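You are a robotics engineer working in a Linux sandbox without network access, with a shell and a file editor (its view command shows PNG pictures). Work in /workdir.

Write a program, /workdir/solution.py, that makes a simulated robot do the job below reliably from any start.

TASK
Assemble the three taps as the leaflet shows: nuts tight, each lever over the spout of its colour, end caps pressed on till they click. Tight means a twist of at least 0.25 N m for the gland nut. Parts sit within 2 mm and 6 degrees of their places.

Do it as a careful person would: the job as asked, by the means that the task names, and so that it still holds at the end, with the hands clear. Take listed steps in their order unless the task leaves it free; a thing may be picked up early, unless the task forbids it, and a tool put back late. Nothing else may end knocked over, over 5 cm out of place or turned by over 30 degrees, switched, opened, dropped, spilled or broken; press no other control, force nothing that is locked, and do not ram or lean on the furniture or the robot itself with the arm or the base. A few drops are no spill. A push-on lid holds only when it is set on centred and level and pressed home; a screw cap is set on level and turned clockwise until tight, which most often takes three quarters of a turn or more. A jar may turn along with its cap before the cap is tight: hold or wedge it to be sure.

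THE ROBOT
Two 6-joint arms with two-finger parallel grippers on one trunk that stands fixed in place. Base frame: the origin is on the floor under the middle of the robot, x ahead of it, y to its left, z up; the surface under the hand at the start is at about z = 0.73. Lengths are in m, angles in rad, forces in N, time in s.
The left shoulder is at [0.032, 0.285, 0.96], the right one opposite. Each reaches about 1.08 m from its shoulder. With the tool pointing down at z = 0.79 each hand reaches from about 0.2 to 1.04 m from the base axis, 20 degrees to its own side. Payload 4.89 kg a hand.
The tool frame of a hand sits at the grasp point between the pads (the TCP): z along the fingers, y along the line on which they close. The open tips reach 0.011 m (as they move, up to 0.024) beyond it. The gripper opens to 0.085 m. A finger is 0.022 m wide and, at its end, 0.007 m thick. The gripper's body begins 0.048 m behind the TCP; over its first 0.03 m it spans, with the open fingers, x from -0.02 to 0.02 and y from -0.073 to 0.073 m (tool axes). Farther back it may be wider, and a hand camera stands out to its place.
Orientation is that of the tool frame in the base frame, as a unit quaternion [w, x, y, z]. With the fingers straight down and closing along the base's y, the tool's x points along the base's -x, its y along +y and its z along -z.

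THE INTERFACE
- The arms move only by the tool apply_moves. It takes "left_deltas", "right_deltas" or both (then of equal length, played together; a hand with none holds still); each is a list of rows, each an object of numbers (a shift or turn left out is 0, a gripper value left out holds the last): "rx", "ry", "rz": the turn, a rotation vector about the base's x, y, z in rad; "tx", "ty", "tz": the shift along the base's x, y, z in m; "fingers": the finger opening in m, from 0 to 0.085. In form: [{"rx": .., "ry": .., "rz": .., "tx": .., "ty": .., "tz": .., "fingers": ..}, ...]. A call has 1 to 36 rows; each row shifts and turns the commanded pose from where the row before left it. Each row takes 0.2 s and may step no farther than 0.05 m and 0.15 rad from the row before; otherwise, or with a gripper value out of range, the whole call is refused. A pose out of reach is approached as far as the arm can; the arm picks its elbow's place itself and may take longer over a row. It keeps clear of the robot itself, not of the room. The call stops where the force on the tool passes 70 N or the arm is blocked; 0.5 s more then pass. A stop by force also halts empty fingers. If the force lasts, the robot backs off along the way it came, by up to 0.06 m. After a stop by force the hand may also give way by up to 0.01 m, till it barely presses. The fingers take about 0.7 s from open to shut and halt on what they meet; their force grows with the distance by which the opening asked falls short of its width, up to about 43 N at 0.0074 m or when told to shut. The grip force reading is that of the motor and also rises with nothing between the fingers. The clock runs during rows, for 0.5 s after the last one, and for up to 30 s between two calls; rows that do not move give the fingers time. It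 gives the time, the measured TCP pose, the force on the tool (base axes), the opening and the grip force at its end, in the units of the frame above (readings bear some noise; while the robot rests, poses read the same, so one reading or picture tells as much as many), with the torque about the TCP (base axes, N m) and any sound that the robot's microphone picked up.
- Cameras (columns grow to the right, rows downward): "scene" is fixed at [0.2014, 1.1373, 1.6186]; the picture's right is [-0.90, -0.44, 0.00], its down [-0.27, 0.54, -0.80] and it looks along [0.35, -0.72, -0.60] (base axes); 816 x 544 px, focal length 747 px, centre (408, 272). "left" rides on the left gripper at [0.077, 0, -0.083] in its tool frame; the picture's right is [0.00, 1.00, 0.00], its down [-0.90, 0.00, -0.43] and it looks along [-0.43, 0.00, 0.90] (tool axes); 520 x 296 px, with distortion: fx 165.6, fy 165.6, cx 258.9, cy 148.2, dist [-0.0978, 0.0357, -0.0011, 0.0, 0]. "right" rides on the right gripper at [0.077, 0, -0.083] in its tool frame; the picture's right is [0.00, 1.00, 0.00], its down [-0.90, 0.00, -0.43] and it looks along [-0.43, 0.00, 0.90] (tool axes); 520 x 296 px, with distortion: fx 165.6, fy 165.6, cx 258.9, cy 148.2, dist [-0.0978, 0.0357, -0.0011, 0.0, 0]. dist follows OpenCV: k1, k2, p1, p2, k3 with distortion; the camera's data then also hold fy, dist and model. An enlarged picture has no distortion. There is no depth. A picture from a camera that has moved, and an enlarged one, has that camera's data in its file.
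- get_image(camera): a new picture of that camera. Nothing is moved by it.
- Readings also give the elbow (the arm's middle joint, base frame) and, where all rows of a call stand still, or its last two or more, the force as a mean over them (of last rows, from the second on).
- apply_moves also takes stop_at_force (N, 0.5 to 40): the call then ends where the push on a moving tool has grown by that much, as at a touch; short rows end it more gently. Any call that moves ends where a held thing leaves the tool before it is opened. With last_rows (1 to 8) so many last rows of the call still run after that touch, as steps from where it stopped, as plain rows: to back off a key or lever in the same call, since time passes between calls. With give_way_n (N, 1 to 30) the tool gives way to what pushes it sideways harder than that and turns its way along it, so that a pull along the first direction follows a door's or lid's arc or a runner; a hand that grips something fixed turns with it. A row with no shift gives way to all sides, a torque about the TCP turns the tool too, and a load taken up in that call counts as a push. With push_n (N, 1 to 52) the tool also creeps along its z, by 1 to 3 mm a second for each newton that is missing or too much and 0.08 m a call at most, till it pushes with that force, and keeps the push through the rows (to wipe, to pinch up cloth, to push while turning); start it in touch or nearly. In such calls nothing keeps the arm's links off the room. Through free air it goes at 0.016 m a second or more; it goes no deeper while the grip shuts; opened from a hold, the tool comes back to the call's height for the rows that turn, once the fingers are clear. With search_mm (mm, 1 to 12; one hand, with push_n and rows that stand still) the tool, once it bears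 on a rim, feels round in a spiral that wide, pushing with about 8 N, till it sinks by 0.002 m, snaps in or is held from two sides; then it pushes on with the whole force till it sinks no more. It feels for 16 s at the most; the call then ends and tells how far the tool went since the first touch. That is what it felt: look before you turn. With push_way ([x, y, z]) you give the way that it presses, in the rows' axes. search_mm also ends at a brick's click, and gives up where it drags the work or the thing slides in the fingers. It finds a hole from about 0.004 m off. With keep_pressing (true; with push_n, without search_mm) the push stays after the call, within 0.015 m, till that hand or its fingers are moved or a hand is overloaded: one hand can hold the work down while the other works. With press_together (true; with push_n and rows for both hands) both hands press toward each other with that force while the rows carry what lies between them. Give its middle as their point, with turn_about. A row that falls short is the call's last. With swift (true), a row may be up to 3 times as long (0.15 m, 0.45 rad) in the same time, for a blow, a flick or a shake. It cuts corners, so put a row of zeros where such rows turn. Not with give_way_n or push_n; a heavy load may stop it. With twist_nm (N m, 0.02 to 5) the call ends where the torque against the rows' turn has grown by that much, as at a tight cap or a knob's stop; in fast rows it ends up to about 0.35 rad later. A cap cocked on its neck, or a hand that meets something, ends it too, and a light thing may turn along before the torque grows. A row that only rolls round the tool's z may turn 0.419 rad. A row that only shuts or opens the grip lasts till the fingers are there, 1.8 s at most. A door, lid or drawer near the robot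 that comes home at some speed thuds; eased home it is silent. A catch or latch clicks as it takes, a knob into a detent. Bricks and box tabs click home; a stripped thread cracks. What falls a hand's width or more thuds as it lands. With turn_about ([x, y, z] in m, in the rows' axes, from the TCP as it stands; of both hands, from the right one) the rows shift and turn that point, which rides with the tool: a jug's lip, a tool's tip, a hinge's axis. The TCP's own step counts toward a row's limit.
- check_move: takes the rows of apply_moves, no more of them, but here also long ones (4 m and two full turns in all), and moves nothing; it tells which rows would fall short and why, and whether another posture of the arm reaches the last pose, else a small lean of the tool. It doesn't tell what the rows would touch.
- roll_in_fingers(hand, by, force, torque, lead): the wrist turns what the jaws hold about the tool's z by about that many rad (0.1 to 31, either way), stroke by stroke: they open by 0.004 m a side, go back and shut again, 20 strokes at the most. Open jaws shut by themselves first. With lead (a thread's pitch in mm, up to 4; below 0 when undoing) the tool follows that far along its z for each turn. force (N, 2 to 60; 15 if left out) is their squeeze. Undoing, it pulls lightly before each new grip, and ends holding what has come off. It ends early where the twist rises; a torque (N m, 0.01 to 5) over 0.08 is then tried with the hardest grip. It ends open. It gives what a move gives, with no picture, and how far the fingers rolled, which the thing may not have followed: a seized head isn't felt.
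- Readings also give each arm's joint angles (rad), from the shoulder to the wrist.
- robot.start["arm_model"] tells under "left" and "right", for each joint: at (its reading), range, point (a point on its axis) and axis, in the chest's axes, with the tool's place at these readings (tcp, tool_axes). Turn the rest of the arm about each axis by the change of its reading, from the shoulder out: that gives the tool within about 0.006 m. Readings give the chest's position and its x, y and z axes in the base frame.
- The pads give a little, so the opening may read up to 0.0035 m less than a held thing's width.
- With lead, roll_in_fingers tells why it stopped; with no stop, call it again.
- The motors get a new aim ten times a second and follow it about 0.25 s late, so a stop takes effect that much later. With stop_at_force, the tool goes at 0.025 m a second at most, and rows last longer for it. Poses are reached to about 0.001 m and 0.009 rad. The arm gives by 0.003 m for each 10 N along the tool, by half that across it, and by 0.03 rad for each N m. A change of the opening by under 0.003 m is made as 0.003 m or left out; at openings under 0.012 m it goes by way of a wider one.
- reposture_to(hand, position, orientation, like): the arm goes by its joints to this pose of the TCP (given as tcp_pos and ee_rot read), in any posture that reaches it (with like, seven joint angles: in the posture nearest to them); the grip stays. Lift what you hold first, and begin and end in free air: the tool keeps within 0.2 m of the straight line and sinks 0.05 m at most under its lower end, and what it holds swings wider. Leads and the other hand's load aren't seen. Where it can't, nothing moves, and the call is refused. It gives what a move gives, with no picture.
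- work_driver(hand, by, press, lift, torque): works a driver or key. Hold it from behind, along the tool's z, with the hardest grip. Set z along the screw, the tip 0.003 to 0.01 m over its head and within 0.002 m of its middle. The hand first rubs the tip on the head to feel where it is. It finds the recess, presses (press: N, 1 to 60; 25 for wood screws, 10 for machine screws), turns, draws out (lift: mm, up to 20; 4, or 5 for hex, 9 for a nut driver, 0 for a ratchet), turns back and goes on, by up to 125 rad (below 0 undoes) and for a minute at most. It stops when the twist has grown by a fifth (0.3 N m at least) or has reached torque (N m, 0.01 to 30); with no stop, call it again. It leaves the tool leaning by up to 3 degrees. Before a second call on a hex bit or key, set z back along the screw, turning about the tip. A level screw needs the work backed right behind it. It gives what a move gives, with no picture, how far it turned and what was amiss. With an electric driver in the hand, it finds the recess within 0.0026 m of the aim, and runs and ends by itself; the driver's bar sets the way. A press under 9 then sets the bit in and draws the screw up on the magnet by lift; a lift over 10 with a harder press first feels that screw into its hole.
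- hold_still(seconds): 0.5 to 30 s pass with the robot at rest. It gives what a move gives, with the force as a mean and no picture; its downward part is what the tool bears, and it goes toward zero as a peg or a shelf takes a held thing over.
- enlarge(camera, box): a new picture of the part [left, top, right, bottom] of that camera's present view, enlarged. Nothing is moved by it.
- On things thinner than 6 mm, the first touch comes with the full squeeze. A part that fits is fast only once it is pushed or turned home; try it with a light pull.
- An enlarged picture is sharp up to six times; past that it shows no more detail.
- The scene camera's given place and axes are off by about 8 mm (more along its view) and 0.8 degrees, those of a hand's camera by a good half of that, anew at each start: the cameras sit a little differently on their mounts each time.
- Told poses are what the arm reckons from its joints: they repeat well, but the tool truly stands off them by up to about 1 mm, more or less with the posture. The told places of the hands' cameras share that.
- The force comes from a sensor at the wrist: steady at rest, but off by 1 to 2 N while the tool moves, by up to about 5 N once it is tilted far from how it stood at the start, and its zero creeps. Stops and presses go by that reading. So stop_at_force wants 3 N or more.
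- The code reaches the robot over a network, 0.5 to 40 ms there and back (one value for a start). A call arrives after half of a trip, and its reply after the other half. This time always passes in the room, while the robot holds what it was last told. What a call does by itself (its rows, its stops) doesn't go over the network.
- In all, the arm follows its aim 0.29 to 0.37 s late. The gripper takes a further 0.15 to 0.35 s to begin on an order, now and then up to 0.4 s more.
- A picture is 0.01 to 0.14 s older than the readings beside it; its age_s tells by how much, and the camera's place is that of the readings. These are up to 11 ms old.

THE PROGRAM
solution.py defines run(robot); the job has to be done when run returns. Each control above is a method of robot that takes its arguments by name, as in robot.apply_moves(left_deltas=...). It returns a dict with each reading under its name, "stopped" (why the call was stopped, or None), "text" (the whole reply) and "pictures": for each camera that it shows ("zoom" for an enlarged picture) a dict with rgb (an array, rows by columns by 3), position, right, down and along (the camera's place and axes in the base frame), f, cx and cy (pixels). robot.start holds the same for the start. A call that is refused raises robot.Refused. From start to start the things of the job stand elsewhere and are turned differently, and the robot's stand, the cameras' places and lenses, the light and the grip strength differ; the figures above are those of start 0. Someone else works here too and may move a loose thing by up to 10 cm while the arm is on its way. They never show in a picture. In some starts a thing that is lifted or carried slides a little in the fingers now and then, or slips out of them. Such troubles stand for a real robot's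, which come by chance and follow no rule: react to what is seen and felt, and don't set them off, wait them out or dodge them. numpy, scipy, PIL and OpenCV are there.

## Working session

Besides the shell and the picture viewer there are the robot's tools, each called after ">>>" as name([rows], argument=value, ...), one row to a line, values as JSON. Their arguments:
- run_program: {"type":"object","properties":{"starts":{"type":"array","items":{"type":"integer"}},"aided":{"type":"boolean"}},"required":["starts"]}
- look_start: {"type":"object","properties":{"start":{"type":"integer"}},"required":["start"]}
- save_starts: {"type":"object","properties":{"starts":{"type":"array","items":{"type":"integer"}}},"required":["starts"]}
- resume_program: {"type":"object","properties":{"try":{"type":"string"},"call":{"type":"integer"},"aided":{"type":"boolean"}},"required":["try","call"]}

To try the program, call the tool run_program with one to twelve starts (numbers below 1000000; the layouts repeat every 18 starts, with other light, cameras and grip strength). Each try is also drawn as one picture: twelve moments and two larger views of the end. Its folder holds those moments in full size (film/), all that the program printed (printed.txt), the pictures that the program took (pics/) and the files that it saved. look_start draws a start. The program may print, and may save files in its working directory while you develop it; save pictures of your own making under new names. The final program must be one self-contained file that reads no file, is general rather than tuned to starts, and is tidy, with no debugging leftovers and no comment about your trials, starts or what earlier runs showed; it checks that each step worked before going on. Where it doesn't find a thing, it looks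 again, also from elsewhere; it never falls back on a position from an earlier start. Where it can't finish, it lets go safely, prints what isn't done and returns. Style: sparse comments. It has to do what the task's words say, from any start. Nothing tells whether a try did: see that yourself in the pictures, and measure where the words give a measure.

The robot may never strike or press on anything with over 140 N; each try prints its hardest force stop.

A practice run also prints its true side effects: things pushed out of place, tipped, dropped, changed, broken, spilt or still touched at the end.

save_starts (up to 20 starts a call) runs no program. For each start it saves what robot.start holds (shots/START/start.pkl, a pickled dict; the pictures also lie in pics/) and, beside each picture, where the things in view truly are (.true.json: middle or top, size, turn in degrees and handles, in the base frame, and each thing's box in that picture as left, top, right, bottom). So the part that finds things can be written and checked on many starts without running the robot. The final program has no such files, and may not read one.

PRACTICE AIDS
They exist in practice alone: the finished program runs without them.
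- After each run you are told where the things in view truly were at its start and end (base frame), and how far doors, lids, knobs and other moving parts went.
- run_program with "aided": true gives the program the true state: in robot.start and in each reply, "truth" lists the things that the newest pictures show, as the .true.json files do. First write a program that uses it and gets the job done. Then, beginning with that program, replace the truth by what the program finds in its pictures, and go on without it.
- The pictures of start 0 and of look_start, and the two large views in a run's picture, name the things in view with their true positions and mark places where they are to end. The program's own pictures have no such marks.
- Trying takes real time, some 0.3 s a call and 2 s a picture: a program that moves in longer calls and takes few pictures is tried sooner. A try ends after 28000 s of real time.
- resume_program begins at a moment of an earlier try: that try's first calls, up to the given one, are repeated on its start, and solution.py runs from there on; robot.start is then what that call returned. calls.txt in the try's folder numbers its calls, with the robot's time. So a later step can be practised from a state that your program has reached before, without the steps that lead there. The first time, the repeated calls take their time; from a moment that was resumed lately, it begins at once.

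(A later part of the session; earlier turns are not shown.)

```bash
cd /workdir; cat src/50_bench.py
```

```text
# ---------------------------------------------------------------- what is known of the bench

def sheet(xs, ys, z):
    return np.array([(x, y, z) for x in xs for y in ys])


BAR_TOPS = np.vstack([sheet(*(np.linspace(*span, 2 + int(np.ptp(span) / 0.01)) for span in block[:2]), block[2, 1])
                      for block in BAR.blocks])
BAND = sheet((-0.003, 0, 0.003), (-0.031, -0.034, -0.037), -0.040)
LEAFLET_WIDTH, LEAFLET_GAP, LEAFLET_SLOPE = 0.44, 0.026, 63 * DEG
ON_TRIAL = 0.74
TILTS = UPRIGHT, SIDEWAYS, UPTURNED = 0, math.pi / 2, math.pi


class Room:
    """The free space among the things on the bench."""

    def __init__(self, bench, but=None):
        self.mat = bench.mat
        parts = [part for part in bench.parts if part is not but and bench.needed(part.kind)
                 and (part.score > 0.75 or part in bench.loose(part.kind))]
        clouds = [bench.leaflet()] + [carry(part.T, part.kind.shape.points[::3]) for part in parts]
        if bench.taps:
            clouds.append(carry(bench.bar, BAR_TOPS))
            clouds += [carry(tap, STACKS[stage].points[::3]) for tap, stage in zip(bench.taps, bench.stages)]
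        self.cloud = np.vstack(clouds)

    def around(self, tool, boxes):
        """The least distance from the boxes to any thing."""
        points = carry(inverse(tool), self.cloud)
        points = points[np.abs(points[:, :2]).max(1) < 0.16, None]
        gaps = np.maximum(np.maximum(boxes[..., 0] - points, points - boxes[..., 1]), 0)
        return math.sqrt((gaps ** 2).sum(2).min(initial=0.06 ** 2))

    def under(self, tool, boxes):
        """The least height of the boxes over the mat or the table."""
        corners = carry(tool, [corner for box in boxes for corner in itertools.product(*box)])
        return (corners[:, 2] - self.mat.floor(corners)).min()

    def clearance(self, tool, boxes):
        return min(self.around(tool, boxes), self.under(tool, boxes))


class Bench:
    def __init__(self, mat):
        self.mat, self.parts, self.fallen = mat, [], set()
        self.doubted, self.failed_grasps = [], []
        self.leaflet_span = (-0.7, 0.7)
        self.taps, self.stages, self.colours = [], [0, 0, 0], []

    @property
    def bar(self):
        return self.mat.bar

    def set_taps(self, places):
        axes = spin(heading(places[2] - places[0]))
        self.taps = [pose(place, axes) for place in places]
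        self.mat.bar = pose(np.mean(places, 0), axes)

    def leaflet(self):
        rise = np.array([math.cos(LEAFLET_SLOPE), 0, math.sin(LEAFLET_SLOPE)])
        foot = sheet([self.mat.half[0] + LEAFLET_GAP], np.arange(*self.leaflet_span, 0.015), TABLE - MAT_TOP)
        return carry(self.mat.T, np.vstack([foot + length * rise for length in np.arange(0, 0.33, 0.015)]))

    def survey_floor(self, views):
        """Measures the mat, and where the leaflet's foot runs behind it."""
        plans = [Plan(view) for view in views]
        self.mat.fit(np.vstack([plan.green() for plan in plans]))
        bins = np.arange(-0.8, 0.8, 0.01)
        edge = np.zeros(len(bins) + 1)
        for plan in plans:
            local = self.mat.local(plan.grid)
            strip = np.abs(local[..., 0] - self.mat.half[0] - 0.055) < 0.038
            strength = cv2.blur(plan.field(TABLE)[..., 0], (1, 9))
            np.maximum.at(edge, np.digitize(local[strip][:, 1], bins), strength[strip])
        width = round(LEAFLET_WIDTH / 0.01)
        first = bins[np.convolve(edge[1:], np.ones(width), "valid").argmax()]
        self.leaflet_span = (first - 0.01, first + LEAFLET_WIDTH + 0.02)

    def hides(self, point, eye):
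        return not unhidden(point[None], eye, [(BAR, self.bar)])[0]

    def allows(self, part):
        return part.looks_right() and not self.hides(part.middle, part.middle + UP)

    def vacant(self, grid, floor, height, eye):
        """Where on the grid a loose part could lie on this floor, with its top in sight."""
        x, y = np.moveaxis(self.mat.local(grid), -1, 0)
        behind = (x > self.mat.half[0] + LEAFLET_GAP + 0.01) & (y > self.leaflet_span[0]) & (y < self.leaflet_span[1])
        free = ~behind & (np.abs(self.mat.floor(grid) - floor) < 0.007)
        for tap in self.taps:
            free &= np.linalg.norm(grid - tap[:2, 3], axis=2) > 0.025
        tops = np.c_[grid[free], np.full(free.sum(), floor + height)]
        free[free] = unhidden(tops, eye, [(BAR, self.bar)])
        return free

    def note_parts(self, views):
        """Takes in the parts that the views show; of those they no longer show, the well-seen ones stay on trial."""
        def rank(part):  # the hole in a larger part passes for an end cap
            return part.score > 0.85 and part.kind is not CAPS, part.score

        found = [cross_checked(part, views) if part.sideways and part.kind not in (CARTRIDGES, CAPS) else part
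                 for view in views for part in spot(view, self)]
        for part in found:
            part.score -= 0.15 * sum(other.kind is part.kind and other.overlaps(part) for other in self.doubted)
            if part.kind is CARTRIDGES and part.tilt < 45 * DEG and part.score > 0.8:
                part.score += 0.15  # seen aslant, a standing one also passes for a lying one
        for part in self.parts:
            if part.shown_by(views):
                part.score = ON_TRIAL if part.score >= ON_TRIAL and part.tilt < 45 * DEG else 0
        candidates = [part for part in found + self.parts if part.score > 0.55 and self.needed(part.kind)]
        self.parts = []
        for part in sorted(candidates, key=rank, reverse=True):
            if not any(part.overlaps(other) for other in self.parts):
                self.parts.append(part)

    def needed(self, kind):
        return sum(stage <= KINDS.index(kind) for stage in self.stages)

    def loose(self, kind, colour=None, spare=0):
        """The parts of this kind, as many as are still needed, that were seen best."""
        parts = [part for part in self.parts if part.kind is kind and colour in (None, part.colour)]
        return sorted(parts, key=lambda part: -part.score)[:spare + (1 if colour else self.needed(kind))]

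    def find_bar(self, views):
        """Looks for three taps in a row."""
        sightings = {stage: [] for stage in self.stages}
        for stage, seen in sightings.items():
            stack = STACKS[stage]
            patterns = [stencil(stack, pose(axes=axes)) for axes in headings(np.eye(3), 24 if stage > 4 else 8)]
            for view in views:
                for peak in Plan(view).peaks(patterns, RIM_TOP, 4):
                    T, score = locate(stack, [peak], [view], 4 * MM, [0.01, 0.01, 0.001, 0.001, 0.001, 0.1])
                    if score > 0.3:
                        seen.append((T[:3, 3], score))
        rows = []
        for (a, a_score), (c, c_score) in itertools.product(*(sightings[stage] for stage in self.stages[::2])):
            if abs(apart(a, c) - 2 * PITCH) < 0.02 and (not self.colours or (c - a) @ self.bar[:3, 0] > 0):
                rows += [(a_score + b_score + c_score, np.array([a, b, c]))
                         for b, b_score in sightings[self.stages[1]] if apart(b, (a + c) / 2) < 0.018]
        if rows:
            self.set_taps(max(rows, key=lambda row: row[0])[1])
        return bool(rows)

    def read_colours(self, views):
        """Finds the coloured bands, which also tell on which side of the bar the spouts are."""
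        row = np.array([tap[:3, 3] for tap in self.taps])
        sides = [(self.bands(places, views), places) for places in (row, row[::-1])]
        bands, places = max(sides, key=lambda side: np.ptp(side[0]))
        if np.diff(np.sort(bands)).min() < 0.1:
            raise Missing("the spouts' colours are not to be seen")
        self.colours = [("blue", "white", "orange")[rank] for rank in bands.argsort().argsort()]
        self.set_taps(places)

    def bands(self, places, views):
        """How warm in colour the band on each spout is."""
        axes, values = spin(heading(places[2] - places[0])), []
        for place in places:
            tap = pose(place, axes)
            points, seen = carry(tap, BAND), []
            for view in views:
                if (view.shows(view.pixel(points)) & unhidden(points, view.eye, [(HOUSING, tap)])).all():
                    seen.append(np.median(warmth(colours([view], points))))
            values.append(np.median(seen or [0]))
        return np.array(values)


# ---------------------------------------------------------------- grasps and places

Grasp = namedtuple("Grasp", "tool opening pitch cost")


class Load(namedtuple("Load", "kind T")):
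    @property
    def width(self):
        return self.kind.hold(self.T)[0]


def pad_cover(kind, T, tool):
    """How long a stretch of the part's waist lies between the pads."""
    held = inverse(tool) @ T
    width, waist = kind.hold(held)
    x, _, z = carry(held, waist * [1, 1, 0] + np.arange(*kind.waist, 0.25 * MM)[:, None] * UP).T
    return 0.25 * MM * np.sum((np.abs(x) < 0.0105) & (z < tip_reach(width)))


def fouled(kind, T, tool):
    """Whether the pads would also close on a stretch of the part that is wider than its waist."""
    held = inverse(tool) @ T
    width, _ = kind.hold(held)
    x, y, z = carry(held, kind.shape.points).T
    return ((np.abs(x) < 0.013) & (z < tip_reach(width) + MM) & (np.abs(y) > width / 2 + 0.002)).any()


def grasp_pose(part, axes, pitch, offset, mat):
    """The tool as deep over the part's waist as the floor and the part's shoulder allow."""
    kind = part.kind
    width, waist = kind.hold(axes.T @ part.T[:3, :3])
    half = np.ptp(kind.waist) / 2
    cos, sin = abs(math.cos(pitch)), abs(math.sin(pitch))
    depth = (half - 1.7 * MM) * cos + 0.008 * sin
    if kind is CARTRIDGES:
        depth = min(depth, (half - 0.011 * sin) / max(cos, 0.1))
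    tips = pose(carry(part.T, waist) + axes @ [offset, 0, depth], axes)
    if pitch or part.tilt < 3 * DEG:
        ys = np.array([0, 0.007, 0.014]) + width / 2
        corners = carry(tips, sheet(np.linspace(-0.011, 0.011, 9), np.r_[ys, -ys], 0))
        lack = (mat.floor(corners) + 1.3 * MM - corners[:, 2]).max()
        tips = tips @ pose(max(lack, 0) / axes[2, 2] * UP)
    return tips @ pose(-tip_reach(width) * UP)


def grasps(arm, part, bench, square=False):
    """Ways for the arm to take the part, the best first; `square` ones come along the part's axis."""
    kind, axis = part.kind, part.T[:3, 2]
    if kind is LEVERS:
        closings = [side * way for way in part.T[:3, :2 - square].T for side in SIGNS]
    elif abs(axis[2]) > math.cos(3 * DEG):
        closings = [np.cross(axis, along(angle)) for angle in np.radians(np.arange(0, 360, 15))]
    else:
        closings = [side * turn(axis * swivel * DEG) @ np.cross(axis, UP) for side in SIGNS for swivel in (0, 18, -18)]
    pitches = [0] if square else np.radians(np.arange(-180, 180, 9))
    room, options = Room(bench, part), []
    for closing, pitch in itertools.product(closings, pitches):
        axes = frame(closing, -axis) @ turn([0, pitch, 0])
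        if between(axes[:, 2], -UP) > 56 * DEG:
            continue
        for offset in (0, -0.005, 0.005, -0.0075, 0.0075) if pitch or bench.mat.beyond(part.middle) > -0.015 else (0,):
            tool = grasp_pose(part, axes, pitch, offset, bench.mat)
            cover = pad_cover(kind, part.T, tool)
            if cover > 3.2 * MM and not fouled(kind, part.T, tool):
                corners = carry(inverse(part.T) @ tool, sheet((-0.011, 0.011), (0,), tip_reach(kind.width)))
                overhang = max(0, -corners[:, 2].min()) * (abs(pitch) < 60 * DEG)
                cost = abs(pitch) + 0.1 * arm.askew(tool) + 3 * abs(axes[2, 1]) + 20 * abs(offset) + 50 * overhang
                cost += 0.2 * sum(np.allclose(tool, failed, atol=0.08) for failed in bench.failed_grasps)
                options.append((cost + 150 * max(0, 5.5 * MM - cover), tool, pitch))
    ranked = []
    for cost, tool, pitch in options:
        width, _ = kind.hold(inverse(tool) @ part.T)
        for play in (0.013, 0.007):
            boxes = hand(width + play)
            gap = room.around(tool, boxes)
            if gap > 0.001 and room.under(tool, boxes[3:]) > 0.008:
                cost += 50 * max(0, 0.008 - gap) + 50 * (0.013 - play) + 0.5 * bench.hides(part.middle, arm.eye(tool))
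                ranked.append(Grasp(tool, width + play, pitch, cost + 0.2 * (width > kind.width)))
                break
    for grasp in sorted(ranked, key=lambda grasp: grasp.cost):
        if arm.reaches(grasp.tool, above(grasp, part)):
            yield grasp


def above(grasp, part):
    """The pose on the way in at which the fingertips are still clear of the part."""
    nearest = carry(inverse(grasp.tool) @ part.T, part.kind.shape.points)[:, 2].min()
    return grasp.tool @ pose((nearest - 0.024 - 0.022) * UP)


def entry(kind):
    """The height over the rim from which the part's foot is lowered by feel."""
    return 0.005 if kind is CARTRIDGES else 0.050


def home(kind):
    """The height over the rim under which the part's foot has arrived, but for screwing or pressing."""
    return kind.seat + {NUTS: 0.008, CAPS: 0.004}.get(kind, 0.0028)


def fittings(arm, load, tap):
    """Poses of the tool that hold the part at the entry to the tap, the handiest first."""
    count = {LEVERS: 1, CARTRIDGES: 2}.get(load.kind, 12)
    tools = [tap @ pose(entry(load.kind) * UP, axes) @ inverse(load.T) for axes in headings(np.eye(3), count)]
    return filter(arm.reaches, sorted(tools, key=arm.askew))


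def free_spots(bench, worker, kind, near, but=None):
    """Places on the mat or just before it, with room round them and in the worker's easy reach; the best first."""
    mat, cloud = bench.mat, Room(bench, but).cloud
    xs, ys = (np.arange(0.05 - half, half - 0.045, 0.02) for half in mat.half)
    spots = carry(mat.T, np.r_[sheet(xs, ys, 0), sheet(-mat.half[0] - [0.06, 0.09], ys, TABLE - MAT_TOP)])
    room = KDTree(cloud[:, :2]).query(spots[:, :2])[0] - kind.size
    distance = np.linalg.norm((spots - worker.base)[:, :2], axis=1)
    cost = np.linalg.norm((spots - near)[:, :2], axis=1) + 0.5 * (mat.beyond(spots) > 0)
    cost += 6 * np.maximum(0.08 - room, 0) + np.maximum(distance - 0.72, 0)
    usable = (room > 0.025) & (distance > 0.42) & (distance < 0.84)
    return spots[usable][cost[usable].argsort()]


def placings(arm, load, spot, bench, worker, tilt):
    """Poses of the tool that set the part down there; if sideways, with its top toward the worker."""
    kind, room = load.kind, Room(bench)
    outward, flat = worker.outward(spot), tilt != SIDEWAYS
    if flat:
        turns = [frame(along(arm.outward(spot) + angle * DEG), math.cos(tilt) * UP)
                 for angle in (90, -90, 60, 120, -60, -120, 30, 150, -30, -150, 0, 180)]
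    else:
        turns = [frame(side * along(outward + angle + math.pi / 2), -along(outward + angle))
                 for angle in (0, 0.5, -0.5) for side in SIGNS]
    tools = []
    for relief in (0, 0.3, 0.55) if flat and kind is not CARTRIDGES else (0,):  # a flat part falls level by itself
        some = []
        for axes in turns:
            axes = axes @ frame(load.T[1, :3], UP).T
            axes = turn(relief * turn_vector(aligning(axes @ load.T[2, :3], -UP))) @ axes
            T = pose(spot - axes @ kind.middle * [1, 1, 0] - (kind.shape.points @ axes[2]).min() * UP, axes)
            some.append(T @ inverse(load.T))
        tools += sorted(some, key=arm.askew)
    boxes = hand(load.width + 0.013)
    for tool in tools:
        tool = shifted(tool, max(0, -room.under(tool, hand(load.width)[:1])) * UP)
        fits = room.around(tool, boxes) > 0.01 and room.under(tool, boxes[3:]) > 0.008
        if fits and between(tool[:3, 2], -UP) < 60 * DEG and arm.reaches(tool, shifted(tool, 0.03 * UP)):
            yield tool


def drags(arm, part, spots, bench):
    """Ways to draw a part out of a tight corner with the shut fingertips on its top: the touch and the last pose."""
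    room, heights = Room(bench, part), carry(part.T, part.kind.shape.points)[:, 2]
    walls = KDTree(room.cloud[room.cloud[:, 2] > heights.min() + 0.006, :2])
    middle, shares = np.r_[part.middle[:2], heights.max()], np.linspace(0, 1, 8)[:, None]
    rim = middle + arc(0.3 * part.kind.width / MM, 0) * MM
    contact = rim[walls.query(rim[:, :2])[0].argmax()]
    tools = []
    for lean, axes in itertools.product(leanings(17, 30, 43), headings(downward(0), 12)):
        axes = lean @ axes
        lowest = np.r_[-np.sign(axes[2, :2].round(1)) * [0.011, 0.007], tip_reach(0)]
        tools.append(pose(contact - axes @ lowest, axes))
    tools = [tool for tool in tools if room.around(tool, hand(0)) > 0.003]
    tools.sort(key=lambda tool: between(tool[:3, 2], -UP) + 0.2 * arm.askew(tool))

    def rubbing(shift):
        return np.maximum(part.kind.size + 0.005 - walls.query((middle + shares * shift)[:, :2])[0], 0).sum()

    shifts = [min(apart(spot, middle), 0.1) * along(heading(spot - middle)) for spot in spots[:40]]
    for shift, tool in itertools.product(sorted(shifts, key=rubbing)[:6], tools):
        course = [shifted(tool, step) for step in shares * shift] + [tool @ pose(-back * UP) for back in (0.025, 0.05)]
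        if all(room.around(T, hand(0)) > 0.003 for T in course) and arm.reaches(*course):
            yield Grasp(tool, 0, 0, 0), shifted(tool, shift)
```

```bash
cd /workdir; sed -n 1,340p src/60_job.py
```

```text
# ---------------------------------------------------------------- the job

TWISTS = (0.4, 0.4, 0.4, 0.4, 0.34, 0.34, 0.3, 0.3)  # the later ones are for pads that slip on the nut
RING_SQUEEZE = 0.025
LEVER_PLAY = 10 * DEG
ATTEMPTS = 14
CORNERS = np.array([(-1, -1), (1, -1), (1, 1), (-1, 1)])
CALIBRATION_POSES = (  # facing, lean, ahead, aside, height
    (0, 0, 0.05, 0, 0.10), (1.3, 0, 0.02, 0, 0.09), (2.6, 0, 0.04, 0, 0.09), (0.6, 0, 0, 0.09, 0.12),
    (0, 0, 0.03, 0, 0.22), (-0.6, 0, 0, -0.09, 0.12), (-1.3, 0, 0.02, 0, 0.09), (-2.6, 0, 0.04, 0, 0.09),
    (0, -0.4, 0, 0, 0.12), (0, 0.5, -0.04, 0, 0.12))

Errand = namedtuple("Errand", "arm grasp release tilt")


class Job:
    """The worker is the arm nearer to the bar; the helper passes it what lies beyond its reach."""

    def __init__(self, robot):
        readings = dict(robot.start)
        self.troubles = (Trouble, robot.Refused, ValueError)
        self.bench = Bench(rough_mat(robot.start["pictures"]["scene"]))
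        self.arms = [Arm(robot, readings, side, self.bench.mat) for side in ("left", "right")]
        self.worker, self.helper = self.arms
        self.surveys = 0

    # ------------------------------------------------------------ getting about

    def park(self, arm):
        """Draws the hand back along its lane, and then aside, close to the robot."""
        if not arm.parked:
            self.travel(arm, arm.gate, alone=False)
            arm.go(arm.rest)
            arm.parked = True

    def travel(self, arm, goal, opening=None, alone=True):
        """Takes the hand to the goal, over whatever stands between."""
        if alone:
            self.park(self.arms[arm is self.arms[0]])
        if arm.parked:
            arm.go(arm.gate)
            arm.parked = False
        room, start = Room(self.bench), arm.tool
        boxes = arm.bulk(max(arm.opening, opening or 0))
        best = None
        for rise in (None, 0, 0.02, 0.04, 0.07, 0.1, 0.14, 0.18):
            route = [goal]
            if rise is not None:
                level = max(start[2, 3], goal[2, 3]) + rise
                route = [arm.within_reach(shifted(T, (level - T[2, 3]) * UP)) for T in (start, goal)] + route
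            elif apart(start[:3, 3], goal[:3, 3]) > 0.12 and min(start[2, 3], goal[2, 3]) < RIM_TOP + 0.06:
                continue
            margin = min(room.clearance(T, boxes) for T in arm.course(route, 0.015)[len(route) // 2])
            if best is None or margin > best[0] + MM:
                best = margin, route
            if margin > 0.018:
                break
        arm.follow(best[1], opening)

    def carry_low(self, arm, goal):
        """Brings the held part as near to the goal as it gets close over the bench, whence it would not fall far."""
        room, boxes = Room(self.bench), arm.bulk(arm.opening)
        start = arm.within_reach(shifted(arm.tool, max(0, 0.04 - room.under(arm.tool, boxes)) * UP))
        end = shifted(goal, (start - goal)[2, 3] * UP)
        length = apart(start[:3, 3], end[:3, 3])
        for short in np.arange(0.06, length - 0.04, 0.025):
            route = [start, shifted(end, (start - end)[:3, 3] * short / length)]
            if arm.reaches(*route) and all(room.clearance(T, boxes) > 0.017 for T in arm.course(route, 0.015)[1]):
                arm.follow(route)
                break

    def free(self, arm, tool, gap=0.012):
        return Room(self.bench).clearance(tool, arm.bulk(arm.opening)) > gap and arm.reaches(tool)

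    def look(self, arm, point, radius):
        view = arm.look(point, radius)
        if self.bench.taps:
            view.hiders.append((BAR, self.bench.bar))
        return view

    # ------------------------------------------------------------ looking round

    def overlook(self, points, arms, attempt=0):
        """Pictures from well above these points, each by the nearest of the arms; each attempt faces another way."""
        views = []
        for arm in arms[::-1]:
            for point in points:
                if arm is not min(arms, key=lambda other: apart(other.base, point)):
                    continue
                facing = 0.4 * arm.outward(point) + (0, 0.7, -0.7)[attempt % 3]
                ideal = pose([*point[:2] + 0.04 * along(facing)[:2], TABLE + 0.25], downward(facing))
                shifts = [[0, aside, 0] - back * along(arm.outward(point))
                          for back in np.arange(0, 0.3, 0.02) for aside in (0, 0.05, -0.05, 0.1, -0.1)]
                nearby = (shifted(ideal, shift) for shift in sorted(shifts, key=np.linalg.norm))
                tool = next((T for T in nearby if self.free(arm, T, 0.05)), None)
                if tool is not None:
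                    self.travel(arm, tool, None if arm.load else 0.085)
                    views.append(self.look(arm, point, 0.125))
        return views

    def tiles(self, margin):
        mat = self.bench.mat
        across, lengthwise = mat.half + [-0.02, 0.02] + margin
        columns = np.linspace(-lengthwise, lengthwise, 2 + int(2 * lengthwise / 0.25))
        rows = np.linspace(-across, across + 0.02, 2 + int(2 * across / 0.2))
        return carry(mat.T, [(x, y, 0) for k, y in enumerate(columns) for x in rows[::(-1) ** k]])

    def calibrate(self, arm, marks):
        """Corrects the camera's mount by marks, (shape, pose) each, seen from all round; gives their places."""
        fit = MountFit(marks, arm.mount)
        middle = fit.places.mean(0)
        for facing, lean, ahead, aside, height in CALIBRATION_POSES:
            facing += arm.outward(middle)
            place = middle + spin(facing) @ [ahead, aside, height]
            place[2] = max(place[2], TABLE + 0.13)
            tool = arm.within_reach(pose(place, downward(facing, lean)))
            if self.free(arm, tool, 0.025):
                self.travel(arm, tool)
                fit.add([(index, arm.look(place, 0.04)) for index, place in enumerate(fit.places)
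                         if arm.sees(arm.tool, place, 0.02)])
        if not fit.holds():
            raise Missing(f"the {arm.side} camera could not be checked")
        arm.mount[:], arm.calibrated = fit.mount, True
        return fit.places

    def survey(self):
        """Finds the bar, the mat, the leaflet and the parts; later surveys look wider."""
        bench, attempt = self.bench, self.surveys
        self.surveys += 1
        views = self.overlook(self.tiles(min(0.06 * attempt, 0.12)), self.arms, attempt)
        if not self.worker.calibrated:
            if not bench.find_bar(views):
                raise Missing("the bar is not to be seen")
            self.worker, self.helper = sorted(
                self.arms, key=lambda arm: max(apart(arm.base, tap[:3, 3]) for tap in bench.taps))
            bench.set_taps(self.calibrate(self.worker, [(HOUSING, tap) for tap in bench.taps]))
        if not bench.colours:
            bench.read_colours(self.overlook([tap[:3, 3] for tap in bench.taps], [self.worker], attempt))
        if not self.helper.calibrated:
            bench.survey_floor(views)
            bench.note_parts([view for view in views if view.mount is self.helper.mount])
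            marks = [part for part in bench.parts if not part.kind.keyed and part.score > 0.75 and part.tilt < 3 * DEG
                     and abs(bench.mat.beyond(part.middle)) > 0.025]
            for part in sorted(marks, key=lambda part: abs(apart(self.helper.base, part.middle) - 0.6))[:3]:
                with contextlib.suppress(Missing):
                    self.calibrate(self.helper, [(part.kind.shape, bench.mat.rests(part.kind, part.T)[0])])
                    break
        for view in views:
            view.remount(view.mount)
        bench.survey_floor(views)
        bench.note_parts(views)

    def search(self, point, attempt):
        """Looks again for parts round this point."""
        arms = [self.worker] if apart(self.worker.base, point) < 0.9 else self.arms
        spots = [np.r_[point[:2] + corner * [0.07, 0.05], MAT_TOP] for corner in CORNERS]
        self.bench.note_parts(self.overlook(spots, arms, attempt))

    def two_views(self, arm, point, radius, last, opening=None):
        """Close pictures of the point from one side, and then from the pose `last`."""
        asides = (shifted(last, spin(facing_of(last)) @ [ahead, aside, up]) for up in (0.01, 0.04, 0.08)
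                  for ahead, aside in ((0.06, 0), (0.03, 0.06), (0.03, -0.06), (0, 0.07), (0, -0.07)))
        asides = (T for T in asides if arm.sees(T, point, 0.01) and not self.bench.hides(point, arm.eye(T)))
        views = []
        for tool in [*itertools.islice((T for T in asides if self.free(arm, T, 0.02)), 1), last]:
            self.travel(arm, tool, opening)
            views.append(self.look(arm, point, radius))
        return views

    def inspect(self, arm, part, grasp):
        """Measures the part, ending over it."""
        views = self.two_views(arm, part.middle, part.kind.size + 0.018, above(grasp, part), grasp.opening)
        seen = measure(part, views, self.bench)
        self.bench.parts.remove(part)
        if seen is None:
            self.bench.doubted.append(part)
            raise Missing(f"the {part.kind.name} is not where it was", part.middle)
        self.bench.parts.append(seen)
        return seen

    def sight_tap(self, index, tool):
        """Measures the tap's place from near this pose of the tool, past what the hand holds."""
        arm, bench = self.worker, self.bench
        stack, tap = STACKS[bench.stages[index]], bench.taps[index]
        top = tap[:3, 3] + 0.015 * UP * (bench.stages[index] > 0)

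        def in_sight(T):
            points, _ = stack.edges(tap, arm.eye(T))
            return arm.sees(T, top, 0.015) * np.mean(unhidden(points, arm.eye(T), arm.hiders(T)))

        poses = [arm.within_reach(shifted(tool, spin(facing_of(tool)) @ [ahead, aside, up])) for up in (0.04, 0.07)
                 for ahead, aside in ((0, 0), (0.035, 0), (0.065, 0), (0.02, 0.05), (0.02, -0.05))]
        clear = [T for T in poses if self.free(arm, T)]
        self.travel(arm, max(clear, key=lambda T: min(in_sight(T), 0.85), default=poses[0]))
        T, score = locate(stack, [tap], [self.look(arm, top, 0.04)], 0.012, [0.02, 0.02, 0.0003, 0.001, 0.001, 0.03])
        if score < 0.33:
            return False
        moved = (T - tap)[:3, 3] * [1, 1, 0]
        bench.taps[index] = shifted(tap, moved)
        return np.linalg.norm(moved) < 0.004

    def find_bar_again(self):
        bench = self.bench
        for spread in (0.08, 0.15):
            near = carry(bench.bar, [(*corner * spread, MAT_TOP - RIM_TOP) for corner in CORNERS])
            if bench.find_bar(self.overlook(near, [self.worker])):
                return
        raise Trouble("the bar is not where it was")

    def on_tap(self, index, views):
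        """The tap's next part, if the views show it there and no longer show what it covers."""
        tap, stage = self.bench.taps[index], self.bench.stages[index]
        kind, stack = KINDS[stage], STACKS[stage]
        below, _ = locate(stack, [tap], views, 0.003, [0.002, 0.002, 0.001, 0.001, 0.001, 0.05])
        for view in views:
            view.hiders.append((stack, tap))
        play = [0.001, 0.001, 0.004, 0.03, 0.03, 0.1]
        guesses = [tap @ pose(height * UP) for height in np.arange(kind.seat, entry(kind), 0.004)]
        low, high = (Part(kind, locate(kind.shape, some, views, 0.005, play)[0], views)
                     for some in (guesses[:1], guesses[1:]))
        part = high if high.score > low.score + 0.05 else low
        for view in views:
            view.hiders.pop()
        there = part.score > 0.6 and apart(part.T[:3, 3], tap[:3, 3]) < 0.005
        return part if there and showing_through(stack, below, views, (kind.shape, part.T)) < 0.38 else None

    def examine_tap(self, index):
        arm, tap = self.worker, self.bench.taps[index]
        kind = KINDS[self.bench.stages[index]]
        top = carry(tap, (kind.seat + kind.height) * UP)
        tool = arm.within_reach(pose(tap[:3, 3] + 0.105 * UP, downward(arm.outward(top))))
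        return self.on_tap(index, self.two_views(arm, top, kind.size + 0.025, tool, 0.07))

    # ------------------------------------------------------------ taking and setting down

    def pick(self, arm, part, grasp, rise=0.012):
        kind, hover = part.kind, above(grasp, part)
        self.travel(arm, hover, grasp.opening)
        self.bench.failed_grasps.append(grasp.tool)
        if abs(arm.opening - grasp.opening) > 0.003:
            arm.grip(grasp.opening)
        if arm.go(grasp.tool, stride=0.004, stop_at_force=5):
            arm.go(arm.tool @ pose(-MM * UP))
        if pad_cover(kind, part.T, arm.tool) > 2 * MM:
            arm.grip(RING_SQUEEZE if kind is RINGS else 0)
            arm.load = Load(kind, centred(kind, inverse(arm.tool) @ part.T))
        self.bench.parts = [other for other in self.bench.parts if other is not part]
        if not arm.holds():
            self.let_go(arm, grasp.opening, hover)
            raise Missing(f"the {kind.name} was missed", part.middle)
        if arm.go(shifted(arm.tool, rise * UP), stride=0.005, stop_at_force=12) and arm.holds():
            self.let_go(arm, grasp.opening, hover)
            raise Missing(f"the {kind.name} is caught", part.middle)
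        if arm.holds() and hover[2, 3] > arm.tool[2, 3]:
            arm.go(arm.within_reach(shifted(hover, 0.005 * UP)), stride=0.015)
        self.check_load(arm)
        self.bench.failed_grasps.clear()

    def let_go(self, arm, opening, then):
        arm.grip(opening)
        arm.load = None
        arm.go(arm.within_reach(then), stride=0.02)

    def check_load(self, arm):
        """Measures how the part sits between the fingers."""
        kind, held = arm.load
        if arm.holds():
            view = arm.look(carry(arm.tool @ held, kind.middle), kind.size + 0.014)
            view.hiders = view.hiders[:1]
            T, score = measure_held(kind, held, arm.opening, view)
            if score > 0.45 * kind.usual:
                arm.load = Load(kind, T)
                return
        raise Trouble(f"the {kind.name} is not in the hand as it was")

    def placing(self, arm, load, spots, tilt):
        """Where the arm can set the part down so that the worker can go on with it."""
        spots = [spot for spot in spots if apart(arm.base, spot) < 0.9]
        spots = spots[:10:2] + spots[10::2 + len(spots) // 10]
        return next((tool for spot in spots for tool in placings(arm, load, spot, self.bench, self.worker, tilt)), None)

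    def set_down(self, arm, tool):
        kind, before = arm.load
        self.travel(arm, shifted(tool, 0.03 * UP))
        self.check_load(arm)
        arm.go(shifted(tool @ before @ inverse(arm.load.T), 0.008 * UP), stride=0.01)
        arm.touch(-0.016 * UP, 4)
        T = arm.tool @ arm.load.T
        self.let_go(arm, arm.load.width + 0.013, arm.tool @ pose(-(0.03 + 0.5 * kind.height) * UP))
        part = Part(kind, self.bench.mat.rests(kind, T)[0], [arm.look(carry(T, kind.middle), kind.size + 0.02)])
        part.score = max(part.score, 1.0)
        self.bench.parts.append(part)
        if part.tilt > 45 * DEG:
            self.bench.fallen.add(kind)
        return part

    def unload(self, arm):
        """Sets down by feel whatever the fingers still hold; tells where to look for it."""
        kind, held = arm.load
        self.bench.fallen.add(kind)
        arm.call("hold_still", seconds=1)
        if arm.grips():
            arm.go(arm.within_reach(shifted(arm.tool, max(0, RIM_TOP + 0.14 - arm.tool[2, 3]) * UP)), stride=0.01)
            spots = free_spots(self.bench, self.worker, kind, arm.tool[:3, 3])
            tool = self.placing(arm, arm.load, spots, UPRIGHT)
            if tool is None:
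                spot = min(spots[:100], key=lambda spot: max(apart(arm.base, spot), 0.8))
                tool = pose(spot + 0.03 * UP, downward(arm.outward(spot)))
                tool = shifted(tool, np.linalg.norm(held[:3, 3]) * UP)
            with contextlib.suppress(Trouble):
                self.travel(arm, arm.within_reach(shifted(tool, 0.045 * UP)))
                arm.touch(-0.1 * UP, 4)
        place = arm.tool[:3, 3]
        self.let_go(arm, max(arm.opening, arm.load.width) + 0.013, arm.tool @ pose(-0.06 * UP))
        return place

    def plan(self, part, index):
        """How to take the part; one that cannot go straight to the tap is first set down nearer, or righted."""
        def load(grasp):
            return Load(part.kind, inverse(grasp.tool) @ part.T)

        if part.tilt < 45 * DEG:
            tap = self.bench.taps[index]
            direct = [(grasp.cost + 0.2 * self.worker.askew(tool), grasp)
                      for grasp in itertools.islice(grasps(self.worker, part, self.bench, square=True), 6)
                      for tool in itertools.islice(fittings(self.worker, load(grasp), tap), 1)]
            if direct:
                return Errand(self.worker, min(direct, key=lambda option: option[0])[1], None, UPRIGHT)
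        choices = [(arm, grasp) for arm in (self.worker, self.helper) if apart(arm.base, part.middle) < 1.12
                   for grasp in itertools.islice(grasps(arm, part, self.bench), 30)]
        choices.sort(key=lambda choice: choice[1].cost)
        spots = free_spots(self.bench, self.worker, part.kind, part.middle, part)
        for tilt, (arm, grasp) in itertools.product(TILTS, choices):
            if tilt < part.tilt + 45 * DEG and abs(tilt - abs(grasp.pitch)) < 56 * DEG:
                tool = self.placing(arm, load(grasp), spots, tilt)
                if tool is not None:
                    return Errand(arm, grasp, tool, tilt)
        if part.score > 0.78 and self.bench.mat.floor(part.middle) == PLATE_TOP:
```

```bash
cd /workdir; sed -n 341,670p src/60_job.py
```

```text
            for arm in (self.worker, self.helper):
                for touch, end in drags(arm, part, spots, self.bench):
                    return Errand(arm, touch, end, None)
        return None

    def drag(self, part, errand):
        """Draws the part over the smooth plate, under the shut fingertips."""
        arm, start = errand.arm, errand.grasp.tool
        self.travel(arm, above(errand.grasp, part), 0)
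        if not arm.go(shifted(start, 0.005 * UP), stride=0.004, stop_at_force=5):
            arm.touch(-0.015 * UP, 4)
        shift = (errand.release - start)[:3, 3]
        arm.rows([row(shift / 36)] * 36, push_n=6, push_way=[0, 0, -1])
        T = shifted(part.T, (arm.tool - start)[:3, 3] * [1, 1, 0])
        arm.go(arm.within_reach(arm.tool @ pose(-0.04 * UP)), stride=0.02)
        part.T = self.bench.mat.rests(part.kind, T)[0]
        return part

    def relocate(self, part, errand):
        """Brings the part into a better place or way of lying."""
        if not errand.grasp.opening:
            return self.drag(part, errand)
        self.pick(errand.arm, part, errand.grasp)
        spots = free_spots(self.bench, self.worker, part.kind, part.middle)
        release = self.placing(errand.arm, errand.arm.load, spots, errand.tilt)
        return self.set_down(errand.arm, errand.release if release is None else release)

    def fetch(self, index):
        """Gets the tap's next part into the worker's hand."""
        bench = self.bench
        kind = KINDS[bench.stages[index]]
        colour = bench.colours[index] if kind is LEVERS else None
        parts = bench.loose(kind, colour)
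        if not parts:
            raise Missing(f"no {colour or 'further'} {kind.name} is to be seen")
        parts.sort(key=lambda part: part.tilt + apart(self.worker.base, part.middle) + 5 * max(0, 0.8 - part.score))
        parts += bench.loose(kind, colour, 2)[len(parts):]
        part, errand = next(((part, errand) for part in parts if (errand := self.plan(part, index))), (parts[0], None))
        witnesses = set()
        for _ in range(10):
            if errand is None:
                break
            part = self.inspect(errand.arm, part, errand.grasp)
            witnesses.add(errand.arm)
            if colour not in (None, part.colour):
                raise Trouble("that lever has another colour")
            errand = self.plan(part, index)
            if errand is None or errand.arm not in witnesses:
                continue
            if errand.release is None:
                return self.pick(errand.arm, part, errand.grasp)
            part = self.relocate(part, errand)
            witnesses.clear()
            errand = self.plan(part, index)
        part.score -= 0.1
        bench.doubted.append(part)
        raise Missing(f"the {kind.name} cannot be taken where it lies", part.middle)

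    def grasp_on_tap(self, part):
        arm, kind, axes = self.worker, part.kind, part.T[:3, :3]
        closings = [side * axes[:, 0] for side in SIGNS]
        if not kind.keyed:
            closings.append(along(arm.outward(part.middle) + math.pi / 2))
        tools = [grasp_pose(part, frame(closing, -axes[:, 2]), 0, 0, self.bench.mat) for closing in closings]
        return Grasp(min(tools, key=arm.askew), kind.width + 0.013, 0, 0)

    def take_off(self, index, part):
        """Lifts a part that has stuck on its way down off the tap."""
        rise = self.bench.taps[index][2, 3] + entry(part.kind) + 0.01 - part.T[2, 3]
        self.pick(self.worker, part, self.grasp_on_tap(part), rise)

    # ------------------------------------------------------------ moving the bar

    def slide_bar(self, shift):
        """Slides the bar over the mat by one of its empty housings."""
        arm, bench = self.worker, self.bench
        tools = [bench.taps[index] @ pose((tip_reach(0.038) - 0.032) * UP, downward(side * math.pi / 2))
                 for index in (1, 0, 2) for side in SIGNS if bench.stages[index] == 0]
        tool = next((T for T in tools if arm.reaches(T, shifted(T, shift), shifted(T, 0.06 * UP))), None)
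        if tool is None:
            return
        self.travel(arm, shifted(tool, 0.06 * UP), 0.058)
        if not arm.go(tool, stride=0.004, stop_at_force=6) and abs(arm.grip(0) - 0.038) < 0.005:
            start = arm.tool[:3, 3]
            arm.go(shifted(arm.tool, shift), stride=0.003, stop_at_force=40)
            bench.set_taps([tap[:3, 3] + (arm.tool[:3, 3] - start) * [1, 1, 0] for tap in bench.taps])
        self.let_go(arm, 0.058, shifted(arm.tool, 0.07 * UP))
        bench.set_taps(self.calibrate(arm, [(STACKS[stage], tap) for stage, tap in zip(bench.stages, bench.taps)]))

    def draw_bar_near(self):
        """Draws the bar toward the worker, if that cannot get straight over each tap."""
        arm, bench = self.worker, self.bench

        def served(shift, spare):
            places = [tap[:3, 3] + shift + 0.078 * UP for tap in bench.taps]
            return all(arm.reaches(pose(place + spare * along(arm.outward(place)), downward(arm.outward(place))))
                       for place in places)

        def clear(shift):
            points = np.vstack([carry(part.T, kind.shape.points) for kind in KINDS for part in bench.loose(kind)])
            points = carry(inverse(shifted(bench.bar, shift)), points)[:, :2]
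            return not ((points > PLATE[:2, 0] - 0.006) & (points < PLATE[:2, 1] + 0.006)).all(1).any()

        if not served(np.zeros(3), 0.004):
            far = max((tap[:3, 3] for tap in bench.taps), key=lambda place: apart(arm.base, place))
            shifts = (-length * along(arm.outward(far) + angle) for length in np.arange(0.02, 0.16, 0.005)
                      for angle in (0, 0.3, -0.3, 0.6, -0.6))
            shift = next((shift for shift in shifts if served(shift, 0.02) and clear(shift)), None)
            if shift is not None:
                self.slide_bar(shift)

    # ------------------------------------------------------------ fitting

    def foot(self, index):
        """The height of the held part's foot over the tap's rim."""
        return (self.worker.tool @ self.worker.load.T)[2, 3] - self.bench.taps[index][2, 3]

    def fitting(self, index):
        tool = next(fittings(self.worker, self.worker.load, self.bench.taps[index]), None)
        if tool is None:
            raise Trouble("the tap is out of reach")
        return tool

    def sink(self, index):
        """Presses the held part down lightly, feeling round if it sticks; tells whether it has arrived."""
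        arm, kind = self.worker, self.worker.load.kind
        arm.touch((kind.seat - entry(kind) - 0.008) * UP)
        for options in ({}, {"search_mm": 3}):
            for _ in range(5):
                if not arm.holds():
                    return False
                before = self.foot(index)
                arm.push(8, **options)
                options = {}
                if self.foot(index) > before - 0.0015:
                    break
            if self.foot(index) < home(kind):
                return arm.holds()
        return False

    def lower(self, index):
        """Lowers the held part onto the tap until it is home."""
        arm = self.worker
        kind = arm.load.kind
        self.carry_low(arm, self.fitting(index))
        for _ in range(4):
            if not self.sight_tap(index, self.fitting(index)):
                self.find_bar_again()
                if not (self.sight_tap(index, self.fitting(index)) or self.sight_tap(index, self.fitting(index))):
                    raise Trouble("the tap is not to be seen")
            self.check_load(arm)
            if between(arm.load.T[:3, 2], -UP) > 12 * DEG or pad_cover(kind, arm.load.T, np.eye(4)) < 2 * MM:
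                raise Trouble(f"the {kind.name} has slid in the fingers")
            tool = self.fitting(index)
            self.travel(arm, arm.within_reach(shifted(tool, 0.02 * UP)))
            arm.settle(tool, arm.load.T[:3, 3])
            if self.sink(index):
                return
            if arm.holds():
                arm.go(shifted(arm.tool, (entry(kind) + 0.01 - self.foot(index)) * UP), stride=0.005, stop_at_force=15)
            self.check_load(arm)
        raise Trouble(f"the {kind.name} does not go home")

    def tighten(self, index, nut):
        arm = self.worker
        tool = pose([*self.bench.taps[index][:2, 3], nut[2, 3] + 0.0245], downward(facing_of(arm.tool)))
        if not arm.load:
            self.travel(arm, arm.within_reach(shifted(tool, 0.07 * UP)), NUTS.width + 0.016)
            arm.go(shifted(tool, 0.04 * UP))
            if arm.go(tool, stride=0.004, stop_at_force=5):
                raise Trouble("the fingers do not get round the gland nut")
        elif np.hypot(*arm.load.T[:2, 3]) > 0.0025 or between(arm.tool[:3, 2], -UP) > 2 * DEG:
            arm.grip(NUTS.width + 0.016)
            arm.settle(tool, [0, 0, 0.02])
        arm.load = None
        stops = 0
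        for twist in TWISTS:
            reply = arm.call("roll_in_fingers", hand=arm.side, by=25, force=25, torque=twist, lead=2)
            stops += "twist" in (reply["stopped"] or "")
            if stops == 2:
                break
        return stops > 0

    def press_cap(self, index):
        """Presses till the cap clicks, first as it is held and then with the fingertips."""
        def clicked():
            return any("snap" in sound or "click" in sound for sound in arm.sounds)

        arm = self.worker
        top = self.bench.taps[index][:3, 3] + (CAPS.seat + CAPS.height) * UP
        if arm.load:
            arm.push(26)
            self.let_go(arm, CAPS.width + 0.013, shifted(arm.tool, 0.03 * UP))
        for force in (26, 36):
            if not clicked():
                tool = pose(top + (tip_reach(0) + 0.012) * UP, downward(facing_of(arm.tool)))
                self.travel(arm, arm.within_reach(shifted(tool, 0.02 * UP)))
                arm.grip(0)
                arm.settle(tool, tip_reach(0) * UP)
                arm.touch(-0.018 * UP)
                arm.push(force)
                arm.go(arm.within_reach(shifted(arm.tool, 0.03 * UP)))
        return clicked()

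    def leave_tap(self, index):
        """Lets go of the tap's next part, and measures it on its seat."""
        arm, tap, kind = self.worker, self.bench.taps[index], KINDS[self.bench.stages[index]]
        clear = shifted(arm.tool, (tap[2, 3] + 0.095 - arm.tool[2, 3]) * UP)
        self.let_go(arm, max(arm.opening, kind.width + 0.013), clear)
        view = self.look(arm, carry(tap, (kind.seat + 0.7 * kind.height) * UP), kind.size + 0.015)
        for examine in (lambda: self.on_tap(index, [view]), lambda: self.examine_tap(index)):
            part = examine()
            if part is not None and abs(part.T[2, 3] - tap[2, 3] - kind.seat) < 0.003:
                return part
        raise Trouble(f"the {kind.name} is not seated")

    def aim_lever(self, index, lever):
        """Swings a lever that stands off its spout back, and so far beyond that it takes the spindle along."""
        def skew(part):
            return heading((inverse(tap) @ part.T)[:3, 0])

        arm, tap = self.worker, self.bench.taps[index]
        if abs(skew(lever)) < 4 * DEG:
            return
        grasp, beyond = self.grasp_on_tap(lever), math.copysign(LEVER_PLAY, -skew(lever))
        self.travel(arm, shifted(grasp.tool, 0.03 * UP), grasp.opening)
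        if not arm.go(grasp.tool, stride=0.004, stop_at_force=5):
            arm.grip(0)
            straight = facing_of(arm.tool) - skew(lever)
            for facing in (straight + beyond, straight):
                arm.swing(tap[:3, 3], wrapped(facing - facing_of(arm.tool)), 0.3)
                arm.call("hold_still", seconds=4)
        if abs(skew(self.leave_tap(index))) > 5.5 * DEG:
            raise Trouble("the lever is not over its spout")

    def mount(self, index, part):
        """Puts the next part on the tap; `part` is given where that already sits there."""
        arm, bench = self.worker, self.bench
        tap, kind = bench.taps[index], KINDS[bench.stages[index]]
        if part is None or part.T[2, 3] - tap[2, 3] > home(kind):
            if part is None:
                self.draw_bar_near()
                self.fetch(index)
            else:
                self.take_off(index, part)
            arm.sounds.clear()
            self.lower(index)
        T = arm.tool @ arm.load.T if arm.load else part.T
        if kind is CARTRIDGES and arm.load:
            arm.swing(T[:3, 3], 6 * DEG, 0.15)  # the nut will take it back through the play of its slots
        fast = self.tighten(index, T) if kind is NUTS else self.press_cap(index) if kind is CAPS else True
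        part = self.leave_tap(index)
        if not fast:
            raise Trouble(f"the {kind.name} is not fast")
        if kind is LEVERS:
            self.aim_lever(index, part)
        bench.stages[index] += 1

    # ------------------------------------------------------------ the whole job

    def recover(self, trouble, index, attempt):
        """Empties the hands and looks again for what went astray; gives the part if it is on the tap."""
        bench, missing = self.bench, isinstance(trouble, Missing)
        tap, places = bench.taps[index][:3, 3], list(trouble.args[1:]) if missing else []
        if missing:
            at_tap = any(apart(place, tap) < 0.02 for place in places)
        else:
            at_tap = apart(self.worker.tool[:3, 3], tap) < 0.1
        places += [self.unload(arm) for arm in self.arms if arm.load]
        thorough = attempt % 4 == 3 or missing and not places
        part = self.examine_tap(index) if at_tap or thorough else None
        if part is None:
            if at_tap or thorough:
                bench.fallen.add(KINDS[bench.stages[index]])
            if thorough:
                del bench.doubted[:-1]
                self.survey()
            elif places or at_tap:
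                self.search((places or [tap])[-1], attempt)
        return part

    def step(self, index):
        """Fits the tap's next part, in several attempts if need be."""
        trouble = None
        for attempt in range(ATTEMPTS):
            try:
                return self.mount(index, self.recover(trouble, index, attempt - 1) if trouble else None)
            except self.troubles as error:
                trouble = error
        print(f"Tap {index + 1}: {trouble.args[0]}.")
        self.empty_hands()

    def empty_hands(self):
        for arm in self.arms:
            if arm.load:
                with contextlib.suppress(*self.troubles):
                    self.unload(arm)

    def assemble(self):
        bench = self.bench
        for _ in range(4):
            with contextlib.suppress(*self.troubles):
                self.survey()
                break
        if not bench.colours:
            print("The bar with the taps was not found.")
            return
        for stage, index in itertools.product(range(len(KINDS)), range(3)):
            if bench.stages[index] == stage:
                self.step(index)

    def finish(self):
        """Leaves the hands empty and clear, and tells what is not done."""
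        self.empty_hands()
        for arm in self.arms:
            with contextlib.suppress(*self.troubles):
                self.park(arm)
        for index, stage in enumerate(self.bench.stages):
            if stage < len(KINDS):
                print(f"Not done on tap {index + 1}: {', '.join(kind.name for kind in KINDS[stage:])}.")


def run(robot):
    job = Job(robot)
    try:
        job.assemble()
    finally:
        job.finish()
```

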